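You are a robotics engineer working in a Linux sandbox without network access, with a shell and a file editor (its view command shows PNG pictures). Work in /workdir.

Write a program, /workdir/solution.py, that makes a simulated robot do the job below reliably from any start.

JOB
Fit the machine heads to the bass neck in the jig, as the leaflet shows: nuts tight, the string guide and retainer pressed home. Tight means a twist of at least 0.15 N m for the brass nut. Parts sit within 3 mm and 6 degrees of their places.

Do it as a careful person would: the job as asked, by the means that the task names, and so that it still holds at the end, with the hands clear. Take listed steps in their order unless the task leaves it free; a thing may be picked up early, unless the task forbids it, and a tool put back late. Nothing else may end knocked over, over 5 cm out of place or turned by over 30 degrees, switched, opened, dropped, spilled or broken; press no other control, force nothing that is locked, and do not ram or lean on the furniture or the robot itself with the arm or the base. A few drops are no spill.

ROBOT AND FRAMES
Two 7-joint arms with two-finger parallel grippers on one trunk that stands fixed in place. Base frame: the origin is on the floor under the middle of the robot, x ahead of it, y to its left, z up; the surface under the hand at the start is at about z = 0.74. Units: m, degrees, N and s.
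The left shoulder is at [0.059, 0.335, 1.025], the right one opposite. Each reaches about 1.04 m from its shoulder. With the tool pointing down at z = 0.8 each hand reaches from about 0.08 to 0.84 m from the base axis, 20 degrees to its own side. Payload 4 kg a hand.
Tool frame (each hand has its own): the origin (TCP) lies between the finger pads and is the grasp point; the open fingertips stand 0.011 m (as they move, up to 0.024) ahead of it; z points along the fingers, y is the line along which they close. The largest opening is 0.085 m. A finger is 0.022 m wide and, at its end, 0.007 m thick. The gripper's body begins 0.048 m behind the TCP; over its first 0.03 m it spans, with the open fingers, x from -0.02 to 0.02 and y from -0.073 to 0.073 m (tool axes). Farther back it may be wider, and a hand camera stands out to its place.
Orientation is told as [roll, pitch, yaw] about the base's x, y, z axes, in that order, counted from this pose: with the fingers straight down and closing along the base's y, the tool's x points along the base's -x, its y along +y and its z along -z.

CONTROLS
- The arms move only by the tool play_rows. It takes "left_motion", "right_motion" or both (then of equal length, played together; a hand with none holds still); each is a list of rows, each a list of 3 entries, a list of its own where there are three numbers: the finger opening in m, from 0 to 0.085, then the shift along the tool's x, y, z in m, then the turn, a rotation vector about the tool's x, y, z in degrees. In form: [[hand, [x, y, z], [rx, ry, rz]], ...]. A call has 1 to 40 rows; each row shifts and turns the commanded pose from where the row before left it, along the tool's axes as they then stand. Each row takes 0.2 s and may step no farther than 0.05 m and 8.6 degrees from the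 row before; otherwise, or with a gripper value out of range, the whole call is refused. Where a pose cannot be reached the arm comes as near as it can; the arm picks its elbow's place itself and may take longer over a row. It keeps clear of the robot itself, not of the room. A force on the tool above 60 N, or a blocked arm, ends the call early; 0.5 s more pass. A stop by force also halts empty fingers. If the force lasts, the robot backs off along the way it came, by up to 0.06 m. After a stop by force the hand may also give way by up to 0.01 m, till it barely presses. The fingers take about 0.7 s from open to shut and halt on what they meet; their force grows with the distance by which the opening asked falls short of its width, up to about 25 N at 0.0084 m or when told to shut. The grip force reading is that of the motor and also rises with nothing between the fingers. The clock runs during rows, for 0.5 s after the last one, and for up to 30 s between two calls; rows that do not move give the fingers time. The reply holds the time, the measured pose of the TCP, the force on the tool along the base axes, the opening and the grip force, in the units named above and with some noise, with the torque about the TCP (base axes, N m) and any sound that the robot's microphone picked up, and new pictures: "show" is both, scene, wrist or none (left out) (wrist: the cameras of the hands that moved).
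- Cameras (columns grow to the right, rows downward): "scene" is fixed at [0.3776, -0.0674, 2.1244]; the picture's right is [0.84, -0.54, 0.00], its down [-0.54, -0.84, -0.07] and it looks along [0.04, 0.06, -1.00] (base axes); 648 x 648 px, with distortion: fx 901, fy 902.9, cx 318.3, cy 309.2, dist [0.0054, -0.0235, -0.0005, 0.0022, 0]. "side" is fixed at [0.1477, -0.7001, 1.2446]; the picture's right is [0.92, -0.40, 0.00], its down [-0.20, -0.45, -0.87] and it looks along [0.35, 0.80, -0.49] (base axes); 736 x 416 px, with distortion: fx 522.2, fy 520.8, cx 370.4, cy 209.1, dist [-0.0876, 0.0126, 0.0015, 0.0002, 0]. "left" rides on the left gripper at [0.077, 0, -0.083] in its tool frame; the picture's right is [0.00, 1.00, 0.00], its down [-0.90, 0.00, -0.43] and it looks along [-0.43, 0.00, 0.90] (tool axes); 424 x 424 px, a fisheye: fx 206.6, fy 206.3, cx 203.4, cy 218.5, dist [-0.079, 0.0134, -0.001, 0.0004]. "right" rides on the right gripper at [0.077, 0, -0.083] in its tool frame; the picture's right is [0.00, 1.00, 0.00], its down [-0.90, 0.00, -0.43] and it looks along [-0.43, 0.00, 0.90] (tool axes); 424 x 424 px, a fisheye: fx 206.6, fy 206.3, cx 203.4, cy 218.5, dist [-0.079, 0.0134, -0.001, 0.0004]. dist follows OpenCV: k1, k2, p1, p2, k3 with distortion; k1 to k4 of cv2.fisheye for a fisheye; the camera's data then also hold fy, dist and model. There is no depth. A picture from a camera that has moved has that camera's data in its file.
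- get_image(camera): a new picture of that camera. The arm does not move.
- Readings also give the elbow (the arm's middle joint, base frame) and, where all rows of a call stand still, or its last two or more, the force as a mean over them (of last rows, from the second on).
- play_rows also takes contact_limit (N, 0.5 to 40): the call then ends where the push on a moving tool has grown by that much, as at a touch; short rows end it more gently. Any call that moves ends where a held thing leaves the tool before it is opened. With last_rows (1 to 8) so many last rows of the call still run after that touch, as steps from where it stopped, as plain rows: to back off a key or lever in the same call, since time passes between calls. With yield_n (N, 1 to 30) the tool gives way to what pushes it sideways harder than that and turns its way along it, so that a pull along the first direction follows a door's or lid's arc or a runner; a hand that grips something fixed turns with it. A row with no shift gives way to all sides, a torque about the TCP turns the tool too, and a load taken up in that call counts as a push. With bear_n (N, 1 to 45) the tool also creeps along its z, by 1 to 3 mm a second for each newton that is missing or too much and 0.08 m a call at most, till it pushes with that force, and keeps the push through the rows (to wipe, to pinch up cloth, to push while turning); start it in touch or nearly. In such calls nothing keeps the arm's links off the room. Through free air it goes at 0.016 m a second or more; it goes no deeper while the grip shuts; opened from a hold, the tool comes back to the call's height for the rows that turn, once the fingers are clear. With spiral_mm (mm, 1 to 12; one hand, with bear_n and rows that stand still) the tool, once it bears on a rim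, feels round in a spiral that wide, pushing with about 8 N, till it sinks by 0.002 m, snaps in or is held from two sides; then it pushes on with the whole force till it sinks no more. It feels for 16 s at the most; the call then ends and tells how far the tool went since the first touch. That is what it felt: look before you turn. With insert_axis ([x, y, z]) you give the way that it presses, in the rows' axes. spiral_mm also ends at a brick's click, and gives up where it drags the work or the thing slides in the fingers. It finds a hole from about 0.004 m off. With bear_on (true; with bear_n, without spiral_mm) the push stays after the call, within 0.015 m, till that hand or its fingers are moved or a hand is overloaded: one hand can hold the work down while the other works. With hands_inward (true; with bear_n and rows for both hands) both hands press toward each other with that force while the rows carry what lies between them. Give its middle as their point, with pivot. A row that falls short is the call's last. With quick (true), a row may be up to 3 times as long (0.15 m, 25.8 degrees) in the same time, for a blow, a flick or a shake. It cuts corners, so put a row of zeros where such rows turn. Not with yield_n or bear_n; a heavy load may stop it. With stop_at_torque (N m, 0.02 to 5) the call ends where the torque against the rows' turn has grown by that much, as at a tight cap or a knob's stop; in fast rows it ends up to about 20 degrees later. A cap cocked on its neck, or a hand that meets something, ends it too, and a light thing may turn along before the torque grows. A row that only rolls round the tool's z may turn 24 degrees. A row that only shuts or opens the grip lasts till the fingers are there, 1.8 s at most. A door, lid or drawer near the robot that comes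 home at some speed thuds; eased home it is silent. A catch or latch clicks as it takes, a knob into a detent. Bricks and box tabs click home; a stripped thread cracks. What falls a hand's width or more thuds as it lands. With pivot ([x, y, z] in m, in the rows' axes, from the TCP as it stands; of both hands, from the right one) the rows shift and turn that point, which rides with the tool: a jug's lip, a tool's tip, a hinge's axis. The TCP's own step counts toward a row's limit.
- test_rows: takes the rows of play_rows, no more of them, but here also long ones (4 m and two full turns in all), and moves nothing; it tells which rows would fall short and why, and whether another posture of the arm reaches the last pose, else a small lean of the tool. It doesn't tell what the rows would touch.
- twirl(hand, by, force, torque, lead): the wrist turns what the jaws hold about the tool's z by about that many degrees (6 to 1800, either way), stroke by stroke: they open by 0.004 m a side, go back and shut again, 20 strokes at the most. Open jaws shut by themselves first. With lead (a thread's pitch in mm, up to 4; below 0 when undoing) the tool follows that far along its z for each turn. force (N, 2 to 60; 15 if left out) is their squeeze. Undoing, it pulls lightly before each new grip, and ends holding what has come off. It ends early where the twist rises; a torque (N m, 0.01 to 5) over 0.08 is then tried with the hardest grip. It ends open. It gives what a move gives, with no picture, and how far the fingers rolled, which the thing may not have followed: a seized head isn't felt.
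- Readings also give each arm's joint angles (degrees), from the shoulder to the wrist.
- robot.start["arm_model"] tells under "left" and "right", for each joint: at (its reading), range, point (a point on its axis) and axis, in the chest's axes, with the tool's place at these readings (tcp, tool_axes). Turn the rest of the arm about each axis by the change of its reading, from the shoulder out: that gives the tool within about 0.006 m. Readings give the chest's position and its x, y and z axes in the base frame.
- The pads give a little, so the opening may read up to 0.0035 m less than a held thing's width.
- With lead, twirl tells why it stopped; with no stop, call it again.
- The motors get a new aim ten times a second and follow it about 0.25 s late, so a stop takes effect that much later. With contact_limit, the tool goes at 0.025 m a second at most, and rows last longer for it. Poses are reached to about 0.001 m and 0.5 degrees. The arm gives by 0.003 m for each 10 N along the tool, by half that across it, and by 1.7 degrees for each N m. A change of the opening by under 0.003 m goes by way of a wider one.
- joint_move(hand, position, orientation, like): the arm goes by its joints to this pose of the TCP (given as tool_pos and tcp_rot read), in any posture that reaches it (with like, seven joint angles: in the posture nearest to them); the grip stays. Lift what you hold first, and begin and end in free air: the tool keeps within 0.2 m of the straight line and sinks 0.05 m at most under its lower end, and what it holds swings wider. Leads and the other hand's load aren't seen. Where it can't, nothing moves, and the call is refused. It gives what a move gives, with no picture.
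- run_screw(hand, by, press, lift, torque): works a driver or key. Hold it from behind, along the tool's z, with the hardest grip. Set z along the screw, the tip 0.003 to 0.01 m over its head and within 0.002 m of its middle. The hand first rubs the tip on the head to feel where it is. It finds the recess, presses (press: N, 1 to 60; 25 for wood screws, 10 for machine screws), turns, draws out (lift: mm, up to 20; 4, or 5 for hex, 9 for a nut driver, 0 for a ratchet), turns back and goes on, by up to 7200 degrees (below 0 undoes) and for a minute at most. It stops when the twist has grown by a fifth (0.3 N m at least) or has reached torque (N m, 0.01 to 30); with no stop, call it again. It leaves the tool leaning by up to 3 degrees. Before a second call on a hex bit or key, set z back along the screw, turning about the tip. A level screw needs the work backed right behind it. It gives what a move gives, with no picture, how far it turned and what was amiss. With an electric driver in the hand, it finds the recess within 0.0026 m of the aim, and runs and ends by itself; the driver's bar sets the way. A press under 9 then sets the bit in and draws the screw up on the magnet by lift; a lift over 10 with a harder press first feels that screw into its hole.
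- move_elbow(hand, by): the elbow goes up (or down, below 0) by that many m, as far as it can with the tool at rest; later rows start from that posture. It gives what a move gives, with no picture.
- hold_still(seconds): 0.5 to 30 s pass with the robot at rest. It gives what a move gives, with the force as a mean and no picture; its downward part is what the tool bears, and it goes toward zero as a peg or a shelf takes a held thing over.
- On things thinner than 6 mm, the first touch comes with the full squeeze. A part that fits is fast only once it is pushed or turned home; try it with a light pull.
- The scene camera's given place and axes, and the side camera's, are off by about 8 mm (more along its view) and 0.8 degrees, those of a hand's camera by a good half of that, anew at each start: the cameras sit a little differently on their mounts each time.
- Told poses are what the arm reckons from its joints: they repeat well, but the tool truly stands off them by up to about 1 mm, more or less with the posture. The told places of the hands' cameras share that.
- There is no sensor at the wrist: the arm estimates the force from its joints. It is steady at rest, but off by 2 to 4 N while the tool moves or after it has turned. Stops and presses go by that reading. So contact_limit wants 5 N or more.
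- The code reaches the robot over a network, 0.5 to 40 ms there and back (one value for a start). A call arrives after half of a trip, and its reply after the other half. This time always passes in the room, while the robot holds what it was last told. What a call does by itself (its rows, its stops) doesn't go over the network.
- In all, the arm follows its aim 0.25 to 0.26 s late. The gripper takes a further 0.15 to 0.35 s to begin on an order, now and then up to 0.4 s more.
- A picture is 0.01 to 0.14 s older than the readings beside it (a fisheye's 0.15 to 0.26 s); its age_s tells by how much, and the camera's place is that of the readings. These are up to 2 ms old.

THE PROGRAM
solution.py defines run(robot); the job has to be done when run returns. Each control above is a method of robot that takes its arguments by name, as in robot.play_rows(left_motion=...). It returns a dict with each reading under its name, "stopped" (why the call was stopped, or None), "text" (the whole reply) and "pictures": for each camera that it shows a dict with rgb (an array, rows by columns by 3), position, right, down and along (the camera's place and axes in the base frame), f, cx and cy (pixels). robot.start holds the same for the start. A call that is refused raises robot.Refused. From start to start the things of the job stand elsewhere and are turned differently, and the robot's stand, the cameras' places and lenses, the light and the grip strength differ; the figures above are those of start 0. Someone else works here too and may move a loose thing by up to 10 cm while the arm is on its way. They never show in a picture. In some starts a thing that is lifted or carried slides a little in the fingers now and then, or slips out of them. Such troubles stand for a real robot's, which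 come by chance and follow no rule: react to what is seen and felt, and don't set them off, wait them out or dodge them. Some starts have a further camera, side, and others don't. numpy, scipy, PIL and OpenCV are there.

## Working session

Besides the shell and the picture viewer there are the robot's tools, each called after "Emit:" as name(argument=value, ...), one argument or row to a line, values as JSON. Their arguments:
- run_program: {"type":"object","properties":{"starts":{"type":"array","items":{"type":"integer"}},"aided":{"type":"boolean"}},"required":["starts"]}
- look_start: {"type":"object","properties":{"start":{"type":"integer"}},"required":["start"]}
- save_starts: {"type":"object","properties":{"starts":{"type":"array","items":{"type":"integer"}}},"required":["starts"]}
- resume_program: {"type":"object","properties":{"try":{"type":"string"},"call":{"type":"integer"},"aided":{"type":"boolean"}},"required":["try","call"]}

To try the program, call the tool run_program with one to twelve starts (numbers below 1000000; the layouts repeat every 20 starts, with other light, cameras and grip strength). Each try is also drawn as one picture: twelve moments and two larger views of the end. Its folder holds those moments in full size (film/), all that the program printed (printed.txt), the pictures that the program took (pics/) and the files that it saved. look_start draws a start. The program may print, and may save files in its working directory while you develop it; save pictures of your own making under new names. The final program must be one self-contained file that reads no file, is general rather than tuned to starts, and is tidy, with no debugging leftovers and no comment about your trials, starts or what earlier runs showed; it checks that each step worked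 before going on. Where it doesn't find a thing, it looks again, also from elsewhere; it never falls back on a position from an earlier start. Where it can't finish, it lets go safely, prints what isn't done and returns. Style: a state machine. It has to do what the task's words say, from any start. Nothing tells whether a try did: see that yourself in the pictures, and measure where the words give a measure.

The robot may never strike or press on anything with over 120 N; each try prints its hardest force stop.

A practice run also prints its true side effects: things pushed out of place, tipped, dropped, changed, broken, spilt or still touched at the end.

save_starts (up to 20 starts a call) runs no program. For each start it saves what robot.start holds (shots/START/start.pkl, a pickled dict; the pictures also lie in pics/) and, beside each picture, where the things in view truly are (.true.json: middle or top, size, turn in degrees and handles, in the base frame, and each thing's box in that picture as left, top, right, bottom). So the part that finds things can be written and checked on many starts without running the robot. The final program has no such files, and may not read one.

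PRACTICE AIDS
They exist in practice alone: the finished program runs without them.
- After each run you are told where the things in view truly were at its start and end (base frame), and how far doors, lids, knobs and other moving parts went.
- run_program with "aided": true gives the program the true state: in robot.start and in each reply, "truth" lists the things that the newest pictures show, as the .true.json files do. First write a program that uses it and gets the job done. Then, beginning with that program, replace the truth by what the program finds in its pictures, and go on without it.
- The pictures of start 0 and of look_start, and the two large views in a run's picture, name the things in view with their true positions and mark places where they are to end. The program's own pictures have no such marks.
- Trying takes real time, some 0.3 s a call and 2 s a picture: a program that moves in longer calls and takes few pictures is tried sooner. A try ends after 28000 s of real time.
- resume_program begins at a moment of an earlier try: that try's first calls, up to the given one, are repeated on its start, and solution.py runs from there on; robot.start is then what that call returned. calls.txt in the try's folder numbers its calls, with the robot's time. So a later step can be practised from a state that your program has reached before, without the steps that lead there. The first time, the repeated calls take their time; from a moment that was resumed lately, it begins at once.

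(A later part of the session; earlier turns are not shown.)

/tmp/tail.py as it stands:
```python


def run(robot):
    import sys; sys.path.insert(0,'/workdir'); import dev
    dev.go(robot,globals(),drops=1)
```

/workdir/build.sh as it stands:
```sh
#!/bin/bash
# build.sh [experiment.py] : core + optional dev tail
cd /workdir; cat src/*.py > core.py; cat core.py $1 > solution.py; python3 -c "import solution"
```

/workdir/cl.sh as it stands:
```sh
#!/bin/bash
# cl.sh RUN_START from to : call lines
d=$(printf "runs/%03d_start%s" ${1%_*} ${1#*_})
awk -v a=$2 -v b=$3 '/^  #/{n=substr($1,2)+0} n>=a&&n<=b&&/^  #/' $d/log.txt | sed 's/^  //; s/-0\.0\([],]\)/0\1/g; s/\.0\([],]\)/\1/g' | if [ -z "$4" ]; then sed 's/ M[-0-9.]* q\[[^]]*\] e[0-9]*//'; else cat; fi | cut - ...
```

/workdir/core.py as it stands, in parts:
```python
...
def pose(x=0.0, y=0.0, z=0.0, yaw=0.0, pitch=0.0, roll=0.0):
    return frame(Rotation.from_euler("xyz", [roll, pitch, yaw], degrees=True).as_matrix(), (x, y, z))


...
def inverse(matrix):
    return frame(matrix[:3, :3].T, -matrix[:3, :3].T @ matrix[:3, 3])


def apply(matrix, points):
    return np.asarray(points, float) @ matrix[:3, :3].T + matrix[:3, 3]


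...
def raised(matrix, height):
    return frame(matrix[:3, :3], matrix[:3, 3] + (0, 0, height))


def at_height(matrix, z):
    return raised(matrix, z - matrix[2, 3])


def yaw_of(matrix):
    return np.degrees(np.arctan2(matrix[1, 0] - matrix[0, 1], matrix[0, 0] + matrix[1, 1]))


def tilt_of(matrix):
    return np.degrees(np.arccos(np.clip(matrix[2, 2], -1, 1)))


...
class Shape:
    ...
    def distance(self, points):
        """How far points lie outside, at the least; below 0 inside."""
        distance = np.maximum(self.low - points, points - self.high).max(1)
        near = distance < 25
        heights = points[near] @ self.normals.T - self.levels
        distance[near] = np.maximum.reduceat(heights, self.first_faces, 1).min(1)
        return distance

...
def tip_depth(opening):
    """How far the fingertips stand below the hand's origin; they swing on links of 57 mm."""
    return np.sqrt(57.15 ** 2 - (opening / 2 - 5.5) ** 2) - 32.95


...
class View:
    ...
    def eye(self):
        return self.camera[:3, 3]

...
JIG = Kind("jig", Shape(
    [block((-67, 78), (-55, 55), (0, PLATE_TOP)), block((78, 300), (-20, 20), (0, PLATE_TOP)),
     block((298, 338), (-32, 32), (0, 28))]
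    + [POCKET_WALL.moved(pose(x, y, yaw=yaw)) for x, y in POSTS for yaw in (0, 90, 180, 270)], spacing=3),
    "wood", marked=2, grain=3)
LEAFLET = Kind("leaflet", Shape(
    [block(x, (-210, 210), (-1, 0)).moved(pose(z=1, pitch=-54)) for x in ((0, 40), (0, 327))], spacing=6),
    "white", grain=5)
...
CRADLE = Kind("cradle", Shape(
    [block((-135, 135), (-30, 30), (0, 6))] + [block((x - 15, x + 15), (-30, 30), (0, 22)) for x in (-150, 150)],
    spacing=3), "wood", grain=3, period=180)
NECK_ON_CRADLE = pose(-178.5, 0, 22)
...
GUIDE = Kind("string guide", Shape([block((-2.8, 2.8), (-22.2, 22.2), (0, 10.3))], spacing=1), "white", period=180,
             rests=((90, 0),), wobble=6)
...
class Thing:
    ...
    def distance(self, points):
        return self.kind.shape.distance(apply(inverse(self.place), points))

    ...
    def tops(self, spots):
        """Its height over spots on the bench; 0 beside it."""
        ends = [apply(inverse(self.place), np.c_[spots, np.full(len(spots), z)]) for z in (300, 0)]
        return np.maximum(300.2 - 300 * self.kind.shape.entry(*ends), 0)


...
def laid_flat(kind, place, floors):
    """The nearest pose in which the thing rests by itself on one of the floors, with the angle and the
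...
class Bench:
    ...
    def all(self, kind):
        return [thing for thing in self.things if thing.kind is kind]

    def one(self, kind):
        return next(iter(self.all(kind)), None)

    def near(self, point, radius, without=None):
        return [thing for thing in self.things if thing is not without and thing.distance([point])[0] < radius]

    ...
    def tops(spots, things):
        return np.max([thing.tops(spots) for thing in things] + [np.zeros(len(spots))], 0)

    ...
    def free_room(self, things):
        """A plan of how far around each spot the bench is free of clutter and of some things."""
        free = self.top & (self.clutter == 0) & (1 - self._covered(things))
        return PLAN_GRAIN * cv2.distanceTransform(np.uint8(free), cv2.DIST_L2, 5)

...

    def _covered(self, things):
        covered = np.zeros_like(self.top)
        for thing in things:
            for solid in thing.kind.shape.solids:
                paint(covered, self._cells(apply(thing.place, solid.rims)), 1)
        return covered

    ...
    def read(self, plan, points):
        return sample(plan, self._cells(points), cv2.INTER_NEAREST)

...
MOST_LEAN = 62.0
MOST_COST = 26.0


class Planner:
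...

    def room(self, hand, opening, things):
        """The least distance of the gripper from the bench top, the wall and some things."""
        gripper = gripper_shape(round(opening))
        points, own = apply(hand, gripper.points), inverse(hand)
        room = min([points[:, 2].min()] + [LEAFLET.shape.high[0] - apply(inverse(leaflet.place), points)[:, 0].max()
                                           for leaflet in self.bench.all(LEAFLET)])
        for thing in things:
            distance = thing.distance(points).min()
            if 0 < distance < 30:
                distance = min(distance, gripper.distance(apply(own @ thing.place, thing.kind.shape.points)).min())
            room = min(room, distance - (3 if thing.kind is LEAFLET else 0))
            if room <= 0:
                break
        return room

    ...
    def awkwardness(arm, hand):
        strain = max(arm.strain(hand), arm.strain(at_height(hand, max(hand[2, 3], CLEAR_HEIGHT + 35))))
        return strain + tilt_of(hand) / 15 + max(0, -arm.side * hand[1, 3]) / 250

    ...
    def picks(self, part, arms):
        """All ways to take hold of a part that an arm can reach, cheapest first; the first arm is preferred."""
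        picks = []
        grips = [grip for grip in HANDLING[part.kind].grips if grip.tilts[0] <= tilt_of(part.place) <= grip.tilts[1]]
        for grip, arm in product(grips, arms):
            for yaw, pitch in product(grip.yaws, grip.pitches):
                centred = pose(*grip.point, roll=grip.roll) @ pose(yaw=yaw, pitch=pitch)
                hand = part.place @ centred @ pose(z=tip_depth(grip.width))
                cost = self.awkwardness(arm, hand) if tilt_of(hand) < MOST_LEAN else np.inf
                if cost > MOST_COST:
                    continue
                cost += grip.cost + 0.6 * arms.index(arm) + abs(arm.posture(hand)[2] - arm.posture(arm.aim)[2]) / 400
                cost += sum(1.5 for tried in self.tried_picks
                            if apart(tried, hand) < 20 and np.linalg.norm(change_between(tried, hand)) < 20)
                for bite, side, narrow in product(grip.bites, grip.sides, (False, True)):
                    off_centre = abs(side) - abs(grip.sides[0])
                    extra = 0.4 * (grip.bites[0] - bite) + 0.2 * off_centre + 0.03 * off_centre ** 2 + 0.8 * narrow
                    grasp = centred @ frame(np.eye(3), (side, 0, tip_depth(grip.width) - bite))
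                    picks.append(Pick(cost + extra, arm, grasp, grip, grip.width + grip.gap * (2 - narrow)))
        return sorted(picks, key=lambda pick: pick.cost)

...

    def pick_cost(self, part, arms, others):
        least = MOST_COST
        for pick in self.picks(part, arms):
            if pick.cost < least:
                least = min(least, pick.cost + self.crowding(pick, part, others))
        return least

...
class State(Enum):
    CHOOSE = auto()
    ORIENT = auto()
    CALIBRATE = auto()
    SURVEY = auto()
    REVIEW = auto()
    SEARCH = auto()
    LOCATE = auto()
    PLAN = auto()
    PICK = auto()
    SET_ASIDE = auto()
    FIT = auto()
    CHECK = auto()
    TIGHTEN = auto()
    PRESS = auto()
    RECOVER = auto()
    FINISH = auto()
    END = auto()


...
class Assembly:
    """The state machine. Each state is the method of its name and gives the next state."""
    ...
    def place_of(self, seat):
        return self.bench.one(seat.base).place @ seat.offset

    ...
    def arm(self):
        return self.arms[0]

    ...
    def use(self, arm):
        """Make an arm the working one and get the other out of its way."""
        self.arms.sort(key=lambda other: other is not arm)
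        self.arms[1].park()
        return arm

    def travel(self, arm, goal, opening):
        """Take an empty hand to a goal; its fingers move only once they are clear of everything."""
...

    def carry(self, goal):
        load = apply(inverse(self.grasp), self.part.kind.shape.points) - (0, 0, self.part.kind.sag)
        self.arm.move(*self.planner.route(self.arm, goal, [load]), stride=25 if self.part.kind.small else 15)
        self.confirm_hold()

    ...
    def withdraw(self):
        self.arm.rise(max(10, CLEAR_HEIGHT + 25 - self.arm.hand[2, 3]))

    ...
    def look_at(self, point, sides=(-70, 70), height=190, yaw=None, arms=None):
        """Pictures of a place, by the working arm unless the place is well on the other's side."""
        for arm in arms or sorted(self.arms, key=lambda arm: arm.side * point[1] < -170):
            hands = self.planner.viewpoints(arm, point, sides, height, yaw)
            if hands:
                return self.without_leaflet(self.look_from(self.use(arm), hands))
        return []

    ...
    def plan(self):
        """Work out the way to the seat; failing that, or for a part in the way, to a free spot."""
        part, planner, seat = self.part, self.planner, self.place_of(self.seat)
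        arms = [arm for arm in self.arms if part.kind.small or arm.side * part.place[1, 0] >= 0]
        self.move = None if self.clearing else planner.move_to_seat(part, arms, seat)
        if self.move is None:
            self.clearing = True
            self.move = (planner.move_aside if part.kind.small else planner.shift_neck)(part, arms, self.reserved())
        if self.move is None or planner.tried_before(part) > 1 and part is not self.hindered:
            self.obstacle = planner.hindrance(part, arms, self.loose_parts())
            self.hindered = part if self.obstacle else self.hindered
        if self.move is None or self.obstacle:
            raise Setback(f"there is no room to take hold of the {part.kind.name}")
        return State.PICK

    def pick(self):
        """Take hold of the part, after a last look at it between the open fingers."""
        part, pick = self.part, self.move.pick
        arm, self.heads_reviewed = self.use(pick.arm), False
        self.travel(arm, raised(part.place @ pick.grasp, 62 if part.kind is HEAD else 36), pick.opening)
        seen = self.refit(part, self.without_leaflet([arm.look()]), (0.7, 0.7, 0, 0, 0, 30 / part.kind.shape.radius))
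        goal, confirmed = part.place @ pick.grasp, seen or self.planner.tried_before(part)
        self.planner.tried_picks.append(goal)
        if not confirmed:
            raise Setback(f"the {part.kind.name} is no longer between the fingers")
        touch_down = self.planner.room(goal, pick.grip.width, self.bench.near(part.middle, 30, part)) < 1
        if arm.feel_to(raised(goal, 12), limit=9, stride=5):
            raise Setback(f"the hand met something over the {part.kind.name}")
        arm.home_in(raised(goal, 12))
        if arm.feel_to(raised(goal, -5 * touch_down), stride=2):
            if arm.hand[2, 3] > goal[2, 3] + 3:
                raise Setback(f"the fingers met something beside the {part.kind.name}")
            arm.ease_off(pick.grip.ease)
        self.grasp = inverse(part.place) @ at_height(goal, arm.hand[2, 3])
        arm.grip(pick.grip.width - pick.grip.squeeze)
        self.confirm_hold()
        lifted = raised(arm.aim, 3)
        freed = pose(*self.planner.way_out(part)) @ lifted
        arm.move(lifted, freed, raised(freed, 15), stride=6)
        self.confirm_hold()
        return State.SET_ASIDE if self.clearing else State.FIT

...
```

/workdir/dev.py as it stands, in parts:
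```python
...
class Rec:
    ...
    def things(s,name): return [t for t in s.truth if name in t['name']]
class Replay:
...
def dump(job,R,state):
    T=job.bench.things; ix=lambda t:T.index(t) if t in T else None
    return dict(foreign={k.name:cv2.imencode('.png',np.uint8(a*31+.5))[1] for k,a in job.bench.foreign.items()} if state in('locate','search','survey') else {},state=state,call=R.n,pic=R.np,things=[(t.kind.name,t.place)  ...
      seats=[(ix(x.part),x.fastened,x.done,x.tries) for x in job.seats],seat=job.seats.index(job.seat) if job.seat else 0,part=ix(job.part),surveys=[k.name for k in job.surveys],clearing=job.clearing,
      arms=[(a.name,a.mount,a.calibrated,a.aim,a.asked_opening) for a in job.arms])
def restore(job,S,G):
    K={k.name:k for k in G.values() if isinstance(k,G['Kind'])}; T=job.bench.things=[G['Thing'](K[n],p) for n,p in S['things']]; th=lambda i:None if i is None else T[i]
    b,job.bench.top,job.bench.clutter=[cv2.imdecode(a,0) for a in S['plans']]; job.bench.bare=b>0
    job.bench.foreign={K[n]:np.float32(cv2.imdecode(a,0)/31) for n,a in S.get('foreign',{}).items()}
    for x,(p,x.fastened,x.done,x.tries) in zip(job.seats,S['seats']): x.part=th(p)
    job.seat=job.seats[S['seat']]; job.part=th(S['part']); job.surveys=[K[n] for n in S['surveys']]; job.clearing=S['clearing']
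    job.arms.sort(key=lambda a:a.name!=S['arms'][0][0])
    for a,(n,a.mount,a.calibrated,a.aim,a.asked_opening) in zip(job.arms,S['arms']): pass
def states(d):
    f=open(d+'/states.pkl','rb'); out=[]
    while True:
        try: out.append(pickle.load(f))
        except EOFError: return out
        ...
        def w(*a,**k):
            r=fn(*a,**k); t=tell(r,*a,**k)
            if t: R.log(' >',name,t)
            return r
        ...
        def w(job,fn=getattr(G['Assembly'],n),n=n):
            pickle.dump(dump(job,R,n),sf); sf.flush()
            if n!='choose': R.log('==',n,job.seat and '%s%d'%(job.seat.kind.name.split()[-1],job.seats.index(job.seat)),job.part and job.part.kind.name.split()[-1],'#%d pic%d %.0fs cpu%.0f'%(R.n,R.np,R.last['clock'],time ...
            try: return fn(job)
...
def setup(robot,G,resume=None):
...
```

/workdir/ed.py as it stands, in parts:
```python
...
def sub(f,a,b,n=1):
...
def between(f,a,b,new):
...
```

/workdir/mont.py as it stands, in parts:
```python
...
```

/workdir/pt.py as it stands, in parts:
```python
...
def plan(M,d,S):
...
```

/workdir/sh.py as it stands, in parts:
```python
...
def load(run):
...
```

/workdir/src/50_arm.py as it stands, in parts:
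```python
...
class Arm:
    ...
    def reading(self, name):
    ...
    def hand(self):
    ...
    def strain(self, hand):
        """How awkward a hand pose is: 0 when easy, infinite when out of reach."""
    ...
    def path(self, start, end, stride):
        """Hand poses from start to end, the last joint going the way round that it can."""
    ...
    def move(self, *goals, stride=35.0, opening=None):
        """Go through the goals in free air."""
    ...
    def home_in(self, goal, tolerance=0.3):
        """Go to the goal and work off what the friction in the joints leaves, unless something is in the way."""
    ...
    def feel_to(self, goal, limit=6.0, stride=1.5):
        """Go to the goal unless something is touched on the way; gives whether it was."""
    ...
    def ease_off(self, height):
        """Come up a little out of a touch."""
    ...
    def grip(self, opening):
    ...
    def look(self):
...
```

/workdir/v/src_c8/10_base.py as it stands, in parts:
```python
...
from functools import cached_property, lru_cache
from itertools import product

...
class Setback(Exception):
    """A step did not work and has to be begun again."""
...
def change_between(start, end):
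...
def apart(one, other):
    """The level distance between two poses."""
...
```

```bash
cd /workdir && cat > chain.py <<'E'
"""chain.py seed n kinds: lay a part at random, plan with perfect execution until it can go to its seat"""
import sys; sys.path.insert(0,'/workdir')
from off import *
import dev,core,glob
g=np.random.default_rng(int(sys.argv[1])); D=sorted(glob.glob('runs/03[24]*'))
for it in range(int(sys.argv[2])):
    kn=g.choice(sys.argv[3].split(',')); kind=getattr(core,kn); d=D[g.integers(len(D))]
    seat={'HEAD':g.integers(4),'GUIDE':13,'RETAINER':14,'NUT':g.integers(9,13),'WASHER':g.integers(5,9)}[kn]
    SS=[S for S in dev.states(d) if S['state']=='plan' and S['seat']==seat and S['things'][S['part']][0]==kind.name]
    if not SS: continue
    j=Assembly(dev.Replay(d)); dev.restore(j,SS[0],vars(core)); b=j.bench; c=b.one(CRADLE); c.place=at_height(c.place,22)@inverse(NECK_ON_CRADLE)
    part=j.part; a,z=part.middle,j.place_of(j.seat)[:3,3]
    for k in range(300):
        tilt=(((0,0),)+kind.rests+((180,0),)*(kind is GUIDE)); tilt=tilt[g.integers(len(tilt))]
        xy=(a+(z-a)*g.random())[:2]+g.normal(0,30,2)
        P=pose(0,0,0,g.uniform(0,360),*tilt); P=pose(*xy-apply(P,kind.shape.middle)[:2],-apply(P,kind.shape.points)[:,2].min())@P
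        pts=apply(P,kind.shape.points)
        if all(t.distance(pts).min()>0.3 for t in b.things if t is not part) and not b.tops(pts[:,:2],b.all(LEAFLET)).any() and b.read(b.top,pts).all(): break
    part.place=P; out=[]; t=time.time(); res='LOOP'
    for k in range(6):
        j.clearing=False; j.obstacle=None
        try: j.plan()
        except Setback: res='OBST '+j.obstacle.kind.name if j.obstacle else 'NONE'; break
        out.append('%s%.0f'%(j.move.pick.arm.name[0],j.move.cost))
        if not j.clearing: res='ok'; break
        j.arms.sort(key=lambda o:o is not j.move.pick.arm); T=j.move.target
        part.place=laid_flat(kind,T,[0])[0]
    print(d[-3:],kn,seat,tilt,apply(inverse(b.one(JIG).place)@P,kind.shape.middle)[:2].round(),round(yaw_of(P)),*out,res,flush=True)
    if res in('NONE','LOOP'): pickle.dump((d,SS[0],P,part.place),open('v/chain_%s_%d.pkl'%(sys.argv[1],it),'wb'))
E
(timeout 560 python3 chain.py 1 60 HEAD,GUIDE > /tmp/o0 & timeout 560 python3 chain.py 2 60 HEAD,GUIDE,HEAD,RETAINER > /tmp/o1; wait); cat /tmp/o0 /tmp/o1 | awk '{print $2,$NF}' | sort | uniq -c; cat /tmp/o0 /tmp/o1 | grep -v "ok$"; ls v/chain*
```

```text
      6 GUIDE NONE
     36 GUIDE ok
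     56 HEAD ok
      4 RETAINER NONE
     13 RETAINER ok
203 GUIDE 13 (90, 0) [-138.  175.] -50 NONE
212 GUIDE 13 (0, 0) [67. 64.] 156 NONE
203 GUIDE 13 (0, 0) [55. 74.] -23 NONE
211 GUIDE 13 (180, 0) [-37.  62.] 0 NONE
200 RETAINER 14 (180, 0) [143. -35.] 0 NONE
219 GUIDE 13 (0, 0) [95. 51.] 141 NONE
215 RETAINER 14 (59, 0) [246. -31.] 112 NONE
217 RETAINER 14 (180, 0) [123. -29.] 0 NONE
201 RETAINER 14 (0, 0) [99. 34.] 9 NONE
205 GUIDE 13 (180, 0) [-92.  -3.] 0 NONE
v/chain_1_35.pkl
v/chain_1_39.pkl
v/chain_1_4.pkl
v/chain_1_53.pkl
v/chain_2_18.pkl
v/chain_2_24.pkl
v/chain_2_31.pkl
v/chain_2_32.pkl
v/chain_2_40.pkl
v/chain_2_58.pkl
```

```bash
cd /workdir && (timeout 280 python3 chain.py 3 40 WASHER > /tmp/o0 & timeout 280 python3 chain.py 4 70 NUT > /tmp/o1; wait); cat /tmp/o0 /tmp/o1 | awk '{print $2,$NF}' | sort | uniq -c; cat > /tmp/a.py <<'E'
import sys; sys.path.insert(0,'/workdir')
from off import *
import dev,core,glob
for f in sorted(glob.glob('v/chain_*'))[int(sys.argv[1])::2]:
    d,S,P,_=pickle.load(open(f,'rb'))
    j=Assembly(dev.Replay(d)); dev.restore(j,S,vars(core)); b=j.bench; c=b.one(CRADLE); c.place=at_height(c.place,22)@inverse(NECK_ON_CRADLE)
    part=j.part; part.place=P; pl=j.planner; around=sorted(b.near(part.middle,190,part),key=lambda t:t.distance([part.middle])[0]); best0=(-9,);best=-9
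    for p in pl.picks(part,j.arms):
        if p.opening>p.grip.width+p.grip.gap+.1: continue
        h=P@p.grasp
        r0=pl.room(raised(h,2),p.opening,around+[part])
        if r0<=0: continue
        r0=min(r0,pl.room(raised(h,2),p.grip.width,around))
        if r0<=0: continue
        best0=max(best0,(round(r0,1),-round(tilt_of(h))))
        if r0>best: best=max(best,min(r0,*(pl.room(raised(h,z),p.opening,around+[part]) for z in (14,30))))
    print(f[8:-4],part.kind.name,round(tilt_of(P)),apply(inverse(b.one(JIG).place),part.middle)[:2].round(),'at goal',*best0,'vertical %.1f'%best,flush=True)
E
(timeout 280 python3 /tmp/a.py 0 > /tmp/o2 & timeout 280 python3 /tmp/a.py 1 > /tmp/o3; wait); sort /tmp/o2 /tmp/o3
```

```text
      7 NUT NONE
     51 NUT ok
      9 WASHER NONE
      1 WASHER guide
     13 WASHER ok
1_35 string guide 0 [67. 64.] at goal -9 vertical -9.0
1_39 string guide 0 [55. 74.] at goal 1.4 -15 vertical 0.9
1_4 string guide 90 [-138.  175.] at goal 2.2 -60 vertical 2.2
1_53 string guide 180 [-37.  62.] at goal 0.4 0 vertical 0.4
2_18 string retainer 180 [143. -35.] at goal -9 vertical -9.0
2_24 string guide 0 [95. 51.] at goal 2.0 -45 vertical 0.9
2_31 string retainer 59 [243. -32.] at goal -9 vertical -9.0
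2_32 string retainer 180 [123. -29.] at goal -9 vertical -9.0
2_40 string retainer 0 [99. 34.] at goal 3.1 -30 vertical 1.7
2_58 string guide 180 [-92.  -3.] at goal 3.2 -60 vertical 0.9
3_1 washer 0 [123.  42.] at goal -9 vertical -9.0
3_10 washer 0 [135.  44.] at goal 2.2 -25 vertical 1.5
3_13 washer 0 [140.  59.] at goal 0.6 -48 vertical 0.6
3_14 washer 0 [114.  34.] at goal -9 vertical -9.0
3_2 washer 0 [97. 52.] at goal -9 vertical -9.0
3_3 washer 0 [144. 137.] at goal 0.7 -48 vertical 0.7
3_4 washer 0 [ 97. -41.] at goal -9 vertical -9.0
3_6 washer 0 [113.  40.] at goal 0.8 0 vertical 0.8
3_8 washer 0 [122.  34.] at goal -9 vertical -9.0
4_12 nut 90 [326.  42.] at goal -9 vertical -9.0
4_19 nut 90 [ 99. -28.] at goal -9 vertical -9.0
4_2 nut 0 [93. 35.] at goal -9 vertical -9.0
4_27 nut 90 [225.  34.] at goal 3.3 -30 vertical 1.9
4_34 nut 0 [52. 72.] at goal -9 vertical -9.0
4_4 nut 0 [101.  34.] at goal 0.3 -15 vertical 0.3
4_8 nut 0 [-15.  70.] at goal -9 vertical -9.0
```

```bash
cd /workdir && cat > ex/drag.py <<'E'


def run(robot):
    import sys; sys.path.insert(0,'/workdir'); import dev
    job,R=dev.setup(robot,globals(),('/workdir/runs/047_start209',772))
    arm=job.use([a for a in job.arms if a.name=='right'][0]); J=job.bench.one(JIG).place
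    def truth(n,near):
        arm.look(); t=min(R.things(n),key=lambda t:np.linalg.norm(np.array(t['centre'][:2])*1000-near[:2])); print(n,t['centre'],t['yaw'],t['tilt']); return np.array(t['centre'])*1000-(0,0,740)
    def drag(n,c,off,top,shift,ease):
        goal=pose(c[0]+off[0],c[1]+off[1],top+tip_depth(0),0)
        job.travel(arm,raised(goal,45),0); arm.home_in(raised(goal,40)); arm.feel_to(raised(goal,8),limit=9,stride=5); arm.home_in(raised(goal,8))
        t=arm.feel_to(raised(goal,-4),stride=2); print('touch',t,(arm.hand[2,3]-goal[2,3]).round(1),arm.reading('contact_force'))
        if ease: arm.ease_off(ease)
        print(arm.reading('contact_force'))
        t=arm.feel_to(pose(*shift)@arm.aim,limit=15,stride=3); print('drag',t,(arm.hand[:3,3]-goal[:3,3]).round(1),arm.reading('contact_force'))
        job.withdraw(); job.look_at(c+(*shift,0),(0,)); return truth(n,c)
    c=job.part.middle
    c=drag('washer',c,(531-c[0],0),2,(0,30),0)
    c=drag('washer',c,(531-c[0],0),2,(0,25),-1)
    c=np.array([413,-222,4.]); c=drag('nut',c,(0,0),8,(-15,-25),0); c=drag('nut',c,(-8,0),8,(0,-30),-1)
    c=np.array([371,91,4.]); c=drag('guide',c,(0,0),10,(0,30),0); c=drag('guide',c,(0,0),10,(30,0),0)
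    c=np.array([428,-166,4.]); c=drag('retainer',c,(0,0),15,(-25,0),0)
E
./build.sh ex/drag.py
```

```text
(no output)
```

Emit:
resume_program(
  try="047_start209",
  call=772,
  aided=true,
)

```text
start 209: the program ran to its end; ended at 1514 s after 109 calls; force stops 0; side effects: none; picture: runs/048_start209/film.png
truly, at the start (base frame, m): machine head middle [0.34, 0.171, 0.77], turned -96.0 degrees; machine head middle [0.438, 0.141, 0.77], turned 173.0 degrees; machine head middle [0.504, 0.207, 0.77], turned 11.0 degrees; machine head middle [0.617, 0.216, 0.77], turned -115.0 degrees; bass neck middle [0.317, -0.224, 0.774], turned -92.0 degrees; washer middle [0.606, -0.17, 0.758], turned -90.0 degrees; washer middle [0.606, -0.224, 0.758], turned -90.0 degrees; washer middle [0.606, -0.278, 0.758], turned -90.0 degrees; washer middle [0.606, -0.332, 0.758], turned -90.0 degrees; brass nut middle [0.564, -0.101, 0.744], turned -109.0 degrees; brass nut middle [0.649, -0.463, 0.744], turned 143.0 degrees; brass nut middle [0.416, -0.418, 0.744], turned 91.0 degrees; brass nut middle [0.413, -0.222, 0.744], turned 8.0 degrees; white string guide middle [0.394, 0.019, 0.745], turned -165.0 degrees; black string retainer middle [0.461, -0.409, 0.75], turned 121.0 degrees; cork neck cradle middle [0.317, -0.223, 0.751], turned -92.0 degrees
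truly, at the end (base frame, m): machine head middle [0.439, 0.015, 0.782], turned -89.0 degrees; machine head middle [0.531, -0.049, 0.782], turned 90.0 degrees; machine head middle [0.531, 0.015, 0.782], turned 90.0 degrees; machine head middle [0.439, -0.049, 0.782], turned -90.0 degrees; bass neck middle [0.485, -0.196, 0.78], turned -90.0 degrees; washer middle [0.509, -0.049, 0.784], turned -63.0 degrees; washer middle [0.509, 0.015, 0.784], turned -63.0 degrees; washer middle [0.52, -0.15, 0.741], turned 131.0 degrees; washer middle [0.606, -0.332, 0.758], turned -90.0 degrees; brass nut middle [0.564, -0.101, 0.744], turned -109.0 degrees; brass nut middle [0.649, -0.463, 0.744], turned 143.0 degrees; brass nut middle [0.416, -0.418, 0.744], turned 91.0 degrees; brass nut middle [0.413, -0.245, 0.744], turned 7.0 degrees; white string guide middle [0.371, 0.096, 0.745], turned -180.0 degrees; black string retainer middle [0.426, -0.166, 0.746], turned -43.0 degrees; cork neck cradle middle [0.308, -0.223, 0.751], turned -89.0 degrees
```

```bash
cd /workdir && cat runs/048_start209/printed.txt | paste - - - - | cut -c1-220
```

```text
(no output)
```

```bash
cd /workdir && ls runs/048_start209; ./cl.sh 48_209 1 109 | grep "feel_to\|ease_off" | cut -c1-150; cat > /tmp/a.py <<'E'
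import sys; sys.path.insert(0,'/workdir')
from off import *
for p in load('48_209'): print(p['call'],[(t['name'][-6:],t['centre']) for t in p['truth'] if t['centre'][2]<0.75 and t['centre'][0]<0.53 and t['centre'][1]>-0.3])
E
python3 /tmp/a.py
```

```text
calls.txt
film
film.png
log.txt
pics
printed.txt
replies.pkl
shots.pkl
solution.py
start.pkl
states.pkl
#9 1387s r drag/feel_to [9, 9] p[530.8,-169.6,34.2] r[-0.4,0,0.2] w0.0/24 F[-1,0,-1]
#17 1396s r drag/feel_to [9, 6] p[530.6,-168.8,25.2] r[-0.1,0,0.1] w0.0/30 F[0,-1,1] TOUCH
#18 1399s r drag/feel_to [13, 15] p[531,-139.1,24.9] r[-0.1,0,0.1] w0.0/25 F[1,0,0]
#29 1411s r drag/feel_to [9, 9] p[531,-168.2,32.7] r[0,-0.1,0] w0.0/31 F[0,-1,0]
#34 1416s r drag/feel_to [8, 6] p[530.8,-167.8,25.4] r[0.3,0.2,0] w0.0/30 F[0,0,1] TOUCH
#35 1417s r drag/ease_off [1] p[530.8,-167.8,25.4] r[0.2,0.2,0] w0.0/30 F[0,0,3]
#36 1420s r drag/feel_to [11, 15] p[530.5,-143.2,25.3] r[0.2,0.2,0] w0.0/30 F[0,-2,1]
#43 1429s r drag/feel_to [9, 9] p[413.1,-222,40] r[-0.2,0,0.1] w0.0/32 F[1,0,0]
#45 1432s r drag/feel_to [9, 6] p[413.6,-222.4,31.9] r[-0.2,0,0] w0.0/30 F[-1,0,0] TOUCH
#46 1435s r drag/feel_to [12, 15] p[398.7,-246.9,32] r[-0.2,0,0] w0.0/32 F[0,-1,0]
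#53 1443s r drag/feel_to [9, 9] p[404.7,-222.1,39.6] r[-0.2,0.1,-0.1] w0.0/32 F[0,1,1]
#57 1447s r drag/feel_to [8, 6] p[404,-221.8,31.8] r[0.2,-0.1,0] w0.0/30 F[0,0,1] TOUCH
#58 1448s r drag/ease_off [1] p[404,-221.8,31.7] r[0.2,-0.1,-0.1] w0.0/30 F[0,0,3]
#59 1451s r drag/feel_to [13, 15] p[403.7,-251.6,31.9] r[0.2,-0.1,-0.1] w0.0/30 F[0,2,3]
#72 1467s r drag/feel_to [9, 9] p[371.3,90.6,41.3] r[0.1,0,0] w0.0/32 F[-1,0,1]
#78 1473s r drag/feel_to [8, 6] p[371.2,91.2,34.4] r[-0.3,-0.1,0] w0.0/32 F[-1,-1,1] TOUCH
#79 1476s r drag/feel_to [13, 15] p[370.7,121,34.1] r[-0.3,-0.1,0.1] w0.0/32 F[-1,0,-2]
#86 1484s r drag/feel_to [9, 9] p[370.7,95.7,41.7] r[0.1,0.3,0] w0.0/31 F[-1,0,1]
#88 1487s r drag/feel_to [9, 6] p[370.8,96.2,34.1] r[0.2,0.3,0] w0.0/30 F[1,0,1] TOUCH
#89 1490s r drag/feel_to [13, 15] p[400.5,96.1,34] r[0.2,0.3,0] w0.0/31 F[0,0,-2]
#99 1502s r drag/feel_to [9, 9] p[428.4,-166.1,46.2] r[0.2,-0.1,0] w0.0/22 F[0,-2,2]
#104 1508s r drag/feel_to [8, 6] p[428,-165.7,41.6] r[-0.1,0.1,0.3] w0.0/22 F[0,-1,1] TOUCH
#105 1511s r drag/feel_to [11, 15] p[402.6,-166,41.8] r[-0.1,0.1,0.3] w0.0/22 F[0,0,0]
21 [('washer', [0.52, -0.168, 0.741]), ('ss nut', [0.413, -0.222, 0.744]), (' guide', [0.371, 0.091, 0.745]), ('tainer', [0.428, -0.166, 0.747])]
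22 [('washer', [0.52, -0.168, 0.741]), ('ss nut', [0.413, -0.222, 0.744]), (' guide', [0.371, 0.091, 0.745]), ('tainer', [0.428, -0.166, 0.747])]
39 [('washer', [0.52, -0.15, 0.741]), ('ss nut', [0.413, -0.222, 0.744]), (' guide', [0.371, 0.091, 0.745]), ('tainer', [0.428, -0.166, 0.747])]
40 [('washer', [0.52, -0.15, 0.741]), ('ss nut', [0.413, -0.222, 0.744]), (' guide', [0.371, 0.091, 0.745]), ('tainer', [0.428, -0.166, 0.747])]
49 [('washer', [0.52, -0.15, 0.741]), ('ss nut', [0.412, -0.222, 0.744]), (' guide', [0.371, 0.091, 0.745]), ('tainer', [0.428, -0.166, 0.747])]
50 [('washer', [0.52, -0.15, 0.741]), ('ss nut', [0.412, -0.222, 0.744]), (' guide', [0.371, 0.091, 0.745]), ('tainer', [0.428, -0.166, 0.747])]
62 [('washer', [0.52, -0.15, 0.741]), ('ss nut', [0.413, -0.245, 0.744]), (' guide', [0.371, 0.091, 0.745]), ('tainer', [0.428, -0.166, 0.747])]
63 [('washer', [0.52, -0.15, 0.741]), ('ss nut', [0.413, -0.245, 0.744]), (' guide', [0.371, 0.091, 0.745]), ('tainer', [0.428, -0.166, 0.747])]
82 [('washer', [0.52, -0.15, 0.741]), ('ss nut', [0.413, -0.245, 0.744]), (' guide', [0.371, 0.096, 0.745]), ('tainer', [0.428, -0.166, 0.747]), ('h plug', [0.46, 0.312, 0.747])]
83 [('washer', [0.52, -0.15, 0.741]), ('ss nut', [0.413, -0.245, 0.744]), (' guide', [0.371, 0.096, 0.745]), ('tainer', [0.428, -0.166, 0.747]), ('h plug', [0.46, 0.312, 0.747])]
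92 [('washer', [0.52, -0.15, 0.741]), ('ss nut', [0.413, -0.245, 0.744]), (' guide', [0.371, 0.096, 0.745]), ('tainer', [0.428, -0.166, 0.747]), ('h plug', [0.46, 0.312, 0.747])]
93 [('washer', [0.52, -0.15, 0.741]), ('ss nut', [0.413, -0.245, 0.744]), (' guide', [0.371, 0.096, 0.745]), ('tainer', [0.428, -0.166, 0.747]), ('h plug', [0.46, 0.312, 0.747])]
108 [('washer', [0.52, -0.15, 0.741]), ('ss nut', [0.413, -0.245, 0.744]), (' guide', [0.371, 0.096, 0.745]), ('tainer', [0.426, -0.166, 0.746])]
109 [('washer', [0.52, -0.15, 0.741]), ('ss nut', [0.413, -0.245, 0.744]), (' guide', [0.371, 0.096, 0.745]), ('tainer', [0.426, -0.166, 0.746])]
```

```bash
cd /workdir && sed -n 1,32p src/10_base.py && cat > /tmp/e.py <<'E'
from ed import *
sub('40','''    def _covered(self, things):''','''    def way_into_the_open(self, part):
        """Level shifts, step by step, that slide a part to the nearest place with room around it."""
        others = self.near(part.middle, 300, part)
        room, points = self.free_room(others), apply(raised(part.place, 1), part.kind.shape.points[::3])
        queue, visited = [(0.0, [(0, 0, 0)])], set()
        while queue and len(visited) < 3000:
            cost, way = heappop(queue)
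            if way[-1] in visited:
                continue
            visited.add(way[-1])
            gaps = self.read(room, points + way[-1])
            if len(way) > 6 and gaps.min() > 20:
                return way
            if len(way) == 1 or all(other.distance(points + way[-1]).min() > -0.5 for other in others):
                for step in product((-4, 0, 4), (-4, 0, 4), (0,)):
                    effort = np.linalg.norm(step) * (1 + 25 / (gaps.mean() + 1))
                    heappush(queue, (cost + effort, way + [tuple(np.add(way[-1], step))]))
        return []

    def _covered(self, things):''')
sub('60','''    def pick_cost(self''','''    def drag(self, part, arms):
        """An arm and its hand's poses that draw a part, under the shut fingertips, as far as can be into the open."""
        way, others = self.bench.way_into_the_open(part)[::2], self.bench.near(part.middle, 300, part)
        best_arm, best_hands = None, []
        for _, arm, start in sorted(self.touches(part, arms), key=lambda touch: touch[0]):
            hands = list(takewhile(lambda hand: arm.strain(hand) < np.inf and
                                   all(self.room(raised(hand, height), 0, others) > 1.2 for height in (1, 14, 30)),
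                                   (pose(*shift) @ start for shift in way)))
            if len(hands) > max(len(best_hands), 1):
                best_arm, best_hands = arm, hands
            if len(best_hands) == len(way):
                break
        return best_arm, best_hands

    def touches(self, part, arms):
        """Ways to set the shut fingertips on a part's top: cost, arm and hand pose."""
        points = apply(part.place, part.kind.shape.points)
        top = points[points[:, 2] > points[:, 2].max() - 1.5]
        rim = [top[np.argmax(top @ pose(yaw=yaw)[:3, 0])] for yaw in range(0, 360, 90)]
        spots = [top.mean(0)] + [0.2 * top.mean(0) + 0.8 * point for point in rim]
        leans = [np.eye(4)] + [pose(yaw=yaw, pitch=pitch) @ pose(yaw=-yaw)
                               for yaw, pitch in product(range(0, 360, 90), (15, 30, 45))]
        for arm, yaw, lean in product(arms, range(0, 360, 30), leans):
            attitude = pose(yaw=yaw_of(self.bench.one(JIG).place) + yaw) @ lean
            tips = apply(attitude, FINGERTIP)
            for spot, tip in product(spots, tips[tips[:, 2] < tips[:, 2].min() + 0.5]):
                hand = pose(*spot - tip) @ attitude
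                cost = (self.awkwardness(arm, hand) + self.repeats(hand) + 0.6 * arms.index(arm)
                        + np.linalg.norm(spot - spots[0]) / 6 + np.linalg.norm(tip - tips[0]) / 12)
                if cost < MOST_COST:
                    yield cost, arm, hand

    def pick_cost(self''')
sub('60','''                cost += sum(1.5 for tried in self.tried_picks
                            if apart(tried, hand) < 20 and np.linalg.norm(change_between(tried, hand)) < 20)
''','''                cost += self.repeats(hand)
''')
sub('60','''    def room(self, hand''','''    def repeats(self, hand):
        """The cost of trying a hand pose again."""
        return sum(1.5 for tried in self.tried_picks
                   if apart(tried, hand) < 20 and np.linalg.norm(change_between(tried, hand)) < 20)

    def room(self, hand''')
sub('60','''MOST_COST = 26.0
''','''MOST_COST = 26.0
FINGERTIP = np.array([(x, y, -tip_depth(0)) for x, y in ((0, 0), (8, 0), (-8, 0), (0, 5), (0, -5))])
''')
sub('70','''        if self.move is None or self.obstacle:
            raise Setback(f"there is no room to take hold of the {part.kind.name}")
        return State.PICK
''','''        return State.CHOOSE if self.obstacle else State.PICK if self.move else State.DRAG

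    def drag(self):
        """Draw a part that the fingers cannot get round into the open, bearing lightly on it with their tips."""
        arm, hands = self.planner.drag(self.part, self.arms) if self.part.kind.small else (None, [])
        if not hands:
            raise Setback(f"there is no room to take hold of the {self.part.kind.name}")
        self.planner.tried_picks.append(hands[0])
        self.travel(self.use(arm), raised(hands[0], 55), 0)
        self.come_down(hands[0], overshoot=5)
        arm.ease_off(-1.8)
        for hand in hands[1:]:
            if arm.feel_to(at_height(hand, arm.aim[2, 3]), limit=15, stride=4):
                break
        self.part.place = pose(*(arm.hand - hands[0])[:2, 3]) @ self.part.place
        self.withdraw()
        return State.SEARCH
''')
between('70','        if arm.feel_to(raised(goal, 12), limit=9, stride=5):','        self.grasp = inverse(part.place) @ at_height','''        if self.come_down(goal, overshoot=5 * touch_down):
            arm.ease_off(pick.grip.ease)
''')
sub('70','''    def carry(self, goal):''','''    def come_down(self, goal, overshoot):
        """Feel down to a hand pose at the part, or that far beyond it; gives whether the fingers have touched."""
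        arm = self.arm
        if arm.feel_to(raised(goal, 12), limit=9, stride=5):
            raise Setback(f"the hand met something over the {self.part.kind.name}")
        arm.home_in(raised(goal, 12))
        touched = arm.feel_to(raised(goal, -overshoot), stride=2)
        if touched and arm.hand[2, 3] > goal[2, 3] + 3:
            raise Setback(f"the fingers met something beside the {self.part.kind.name}")
        return touched

    def carry(self, goal):''')
sub('70','''    PICK = auto()
''','''    DRAG = auto()
    PICK = auto()
''')
sub('10','from itertools import product','from heapq import heappop, heappush\nfrom itertools import product, takewhile')
E
python3 - < /tmp/e.py; ./build.sh; cat > chain2.py <<'E'
import sys; sys.path.insert(0,'/workdir')
from off import *
import dev,core,glob
for f in sorted(glob.glob('v/chain_*'))[int(sys.argv[1])::2]:
    d,S,P,_=pickle.load(open(f,'rb'))
    j=Assembly(dev.Replay(d)); dev.restore(j,S,vars(core)); b=j.bench; c=b.one(CRADLE); c.place=at_height(c.place,22)@inverse(NECK_ON_CRADLE)
    part=j.part; part.place=P; pl=j.planner; t=time.time(); w=b.way_into_the_open(part); t1=time.time()-t
    arm,hands=pl.drag(part,j.arms); J=inverse(b.one(JIG).place)
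    print(f[8:-4],part.kind.name[-6:],round(tilt_of(P)),apply(J,part.middle)[:2].round(),'->',len(w) and apply(J,part.middle+w[-1])[:2].round(),len(hands),'of',len(w[::2]),hands and (arm.name[0],round(tilt_of(hands[0]))),'%.0fs %.0fs'%(t1,time.time()-t),flush=True)
E
(timeout 500 python3 chain2.py 0 > /tmp/o2 & timeout 500 python3 chain2.py 1 > /tmp/o3; wait); sort /tmp/o2 /tmp/o3
```

```text
"""Fit the machine heads to the bass neck in the jig.

The job runs as a state machine (class Assembly, at the end) in the order of the
leaflet: machine heads, neck, washers, nuts, string guide, string retainer.

Lengths are in mm and angles in degrees. The bench frame is the base frame with
z = 0 on the bench top. A hand's frame is its tool frame turned so that z points
up the wrist and x away from the camera. Poses are 4 x 4 matrices.
"""
from dataclasses import dataclass
from enum import Enum, auto
from functools import cached_property, lru_cache
from itertools import product

import cv2
import numpy as np
from scipy import ndimage
from scipy.spatial import cKDTree
from scipy.spatial.transform import Rotation

BENCH_ORIGIN = np.array([0.0, 0.0, 740.0])


class Setback(Exception):
    """A step did not work and has to be begun again."""


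# ---------------------------------------------------------------- geometry

def pose(x=0.0, y=0.0, z=0.0, yaw=0.0, pitch=0.0, roll=0.0):
    return frame(Rotation.from_euler("xyz", [roll, pitch, yaw], degrees=True).as_matrix(), (x, y, z))

1_35  guide 0 [67. 64.] -> [91. 80.] 4 of 4 ('r', 0) 0s 1s
1_39  guide 0 [55. 74.] -> [71. 98.] 4 of 4 ('l', 0) 0s 1s
1_4  guide 90 [-138.  175.] -> [-162.  175.] 4 of 4 ('l', 0) 0s 0s
1_53  guide 180 [-37.  62.] -> [-49. 106.] 6 of 6 ('l', 0) 0s 1s
2_18 tainer 180 [143. -35.] -> [143. -59.] 4 of 4 ('r', 0) 0s 0s
2_24  guide 0 [95. 51.] -> [91. 79.] 4 of 4 ('r', 0) 0s 0s
2_31 tainer 59 [243. -32.] -> [243. -56.] 4 of 4 ('r', 0) 0s 1s
2_32 tainer 180 [123. -29.] -> [123. -53.] 4 of 4 ('l', 0) 0s 1s
2_40 tainer 0 [99. 34.] -> [111.  58.] 4 of 4 ('l', 0) 0s 1s
2_58  guide 180 [-92.  -3.] -> [-116.   -3.] 4 of 4 ('l', 0) 0s 0s
3_1 washer 0 [123.  42.] -> [107.  98.] 0 of 8 [] 0s 3s
3_10 washer 0 [135.  44.] -> [ 39. 116.] 13 of 13 ('r', 0) 0s 1s
3_13 washer 0 [140.  59.] -> [116.  59.] 4 of 4 ('r', 0) 0s 0s
3_14 washer 0 [114.  34.] -> [110.  98.] 0 of 9 [] 0s 2s
3_2 washer 0 [97. 52.] -> [105.  76.] 4 of 4 ('r', 0) 0s 0s
3_3 washer 0 [144. 137.] -> [128. 113.] 4 of 4 ('r', 15) 0s 0s
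3_4 washer 0 [ 97. -41.] -> [ 93. -89.] 7 of 7 ('r', 0) 0s 1s
3_6 washer 0 [113.  40.] -> [101.  80.] 6 of 6 ('r', 0) 0s 1s
3_8 washer 0 [122.  34.] -> [ 34. 118.] 12 of 12 ('r', 0) 0s 2s
4_12 nut 90 [326.  42.] -> [130.  54.] 25 of 25 ('r', 0) 0s 1s
4_19 nut 90 [ 99. -28.] -> [115. -52.] 4 of 4 ('r', 0) 0s 1s
4_2 nut 0 [93. 35.] -> [101.  79.] 6 of 6 ('r', 0) 0s 1s
4_27 nut 90 [225.  34.] -> [ 44. 117.] 24 of 24 ('r', 0) 0s 2s
4_34 nut 0 [52. 72.] -> [76. 96.] 4 of 4 ('r', 0) 0s 1s
4_4 nut 0 [101.  34.] -> [101.  78.] 6 of 6 ('l', 0) 0s 1s
4_8 nut 0 [-15.  70.] -> [ -3. 110.] 6 of 6 ('r', 0) 0s 1s
```

```bash
cd /workdir && ls && wc -l src/*.py && cat build.sh mk.sh && ls runs | tail -20
```

```text
__pycache__
_s.py
_s2.py
ba.py
ba0.py
ba1.py
br.sh
build.sh
c1.py
c2.py
cam0.py
carries.py
chain.py
chain2.py
cl.sh
core.py
dev.py
drp.py
ed.py
ev.sh
ex
j1.py
j2.py
j3.py
j4.py
lg.sh
lt.py
m1.py
mk.sh
mont.py
off.py
pics
pl.py
plain.py
pm.py
pt.py
rt.py
runs
seq.py
sh.py
shots
smoke.py
solution.py
src
src_c7
src_old
start0
t1.py
t2.py
t3.py
t4.py
t5.py
t6.py
t7.py
t8.py
top.py
tr.py
track.py
tv.py
tw.py
two.sh
v
xlib.py
z1.py
z2.py
z3.py
    96 src/10_base.py
    91 src/15_shape.py
   143 src/20_view.py
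   132 src/25_kinds.py
    81 src/30_fit.py
   209 src/35_find.py
   204 src/40_bench.py
   214 src/50_arm.py
   375 src/60_plan.py
   595 src/70_job.py
  2140 total
#!/bin/bash
# build.sh [experiment.py] : core + optional dev tail
cd /workdir; cat src/*.py > core.py; cat core.py $1 > solution.py; python3 -c "import solution" 
#!/bin/bash
# mk.sh "python args for dev.go": build with a dev tail
cat > /tmp/tail.py <<EE


def run(robot):
    import sys; sys.path.insert(0,'/workdir'); import dev
    dev.go(robot,globals(),$1)
EE
./build.sh /tmp/tail.py
036_start316
036_start318
038_start300
039_start300
040_start300
041_start300
041_start303
041_start318
042_start303
043_start303
044_start103
045_start103
046_start103
047_start200
047_start208
047_start209
047_start214
047_start217
047_start219
048_start209
```

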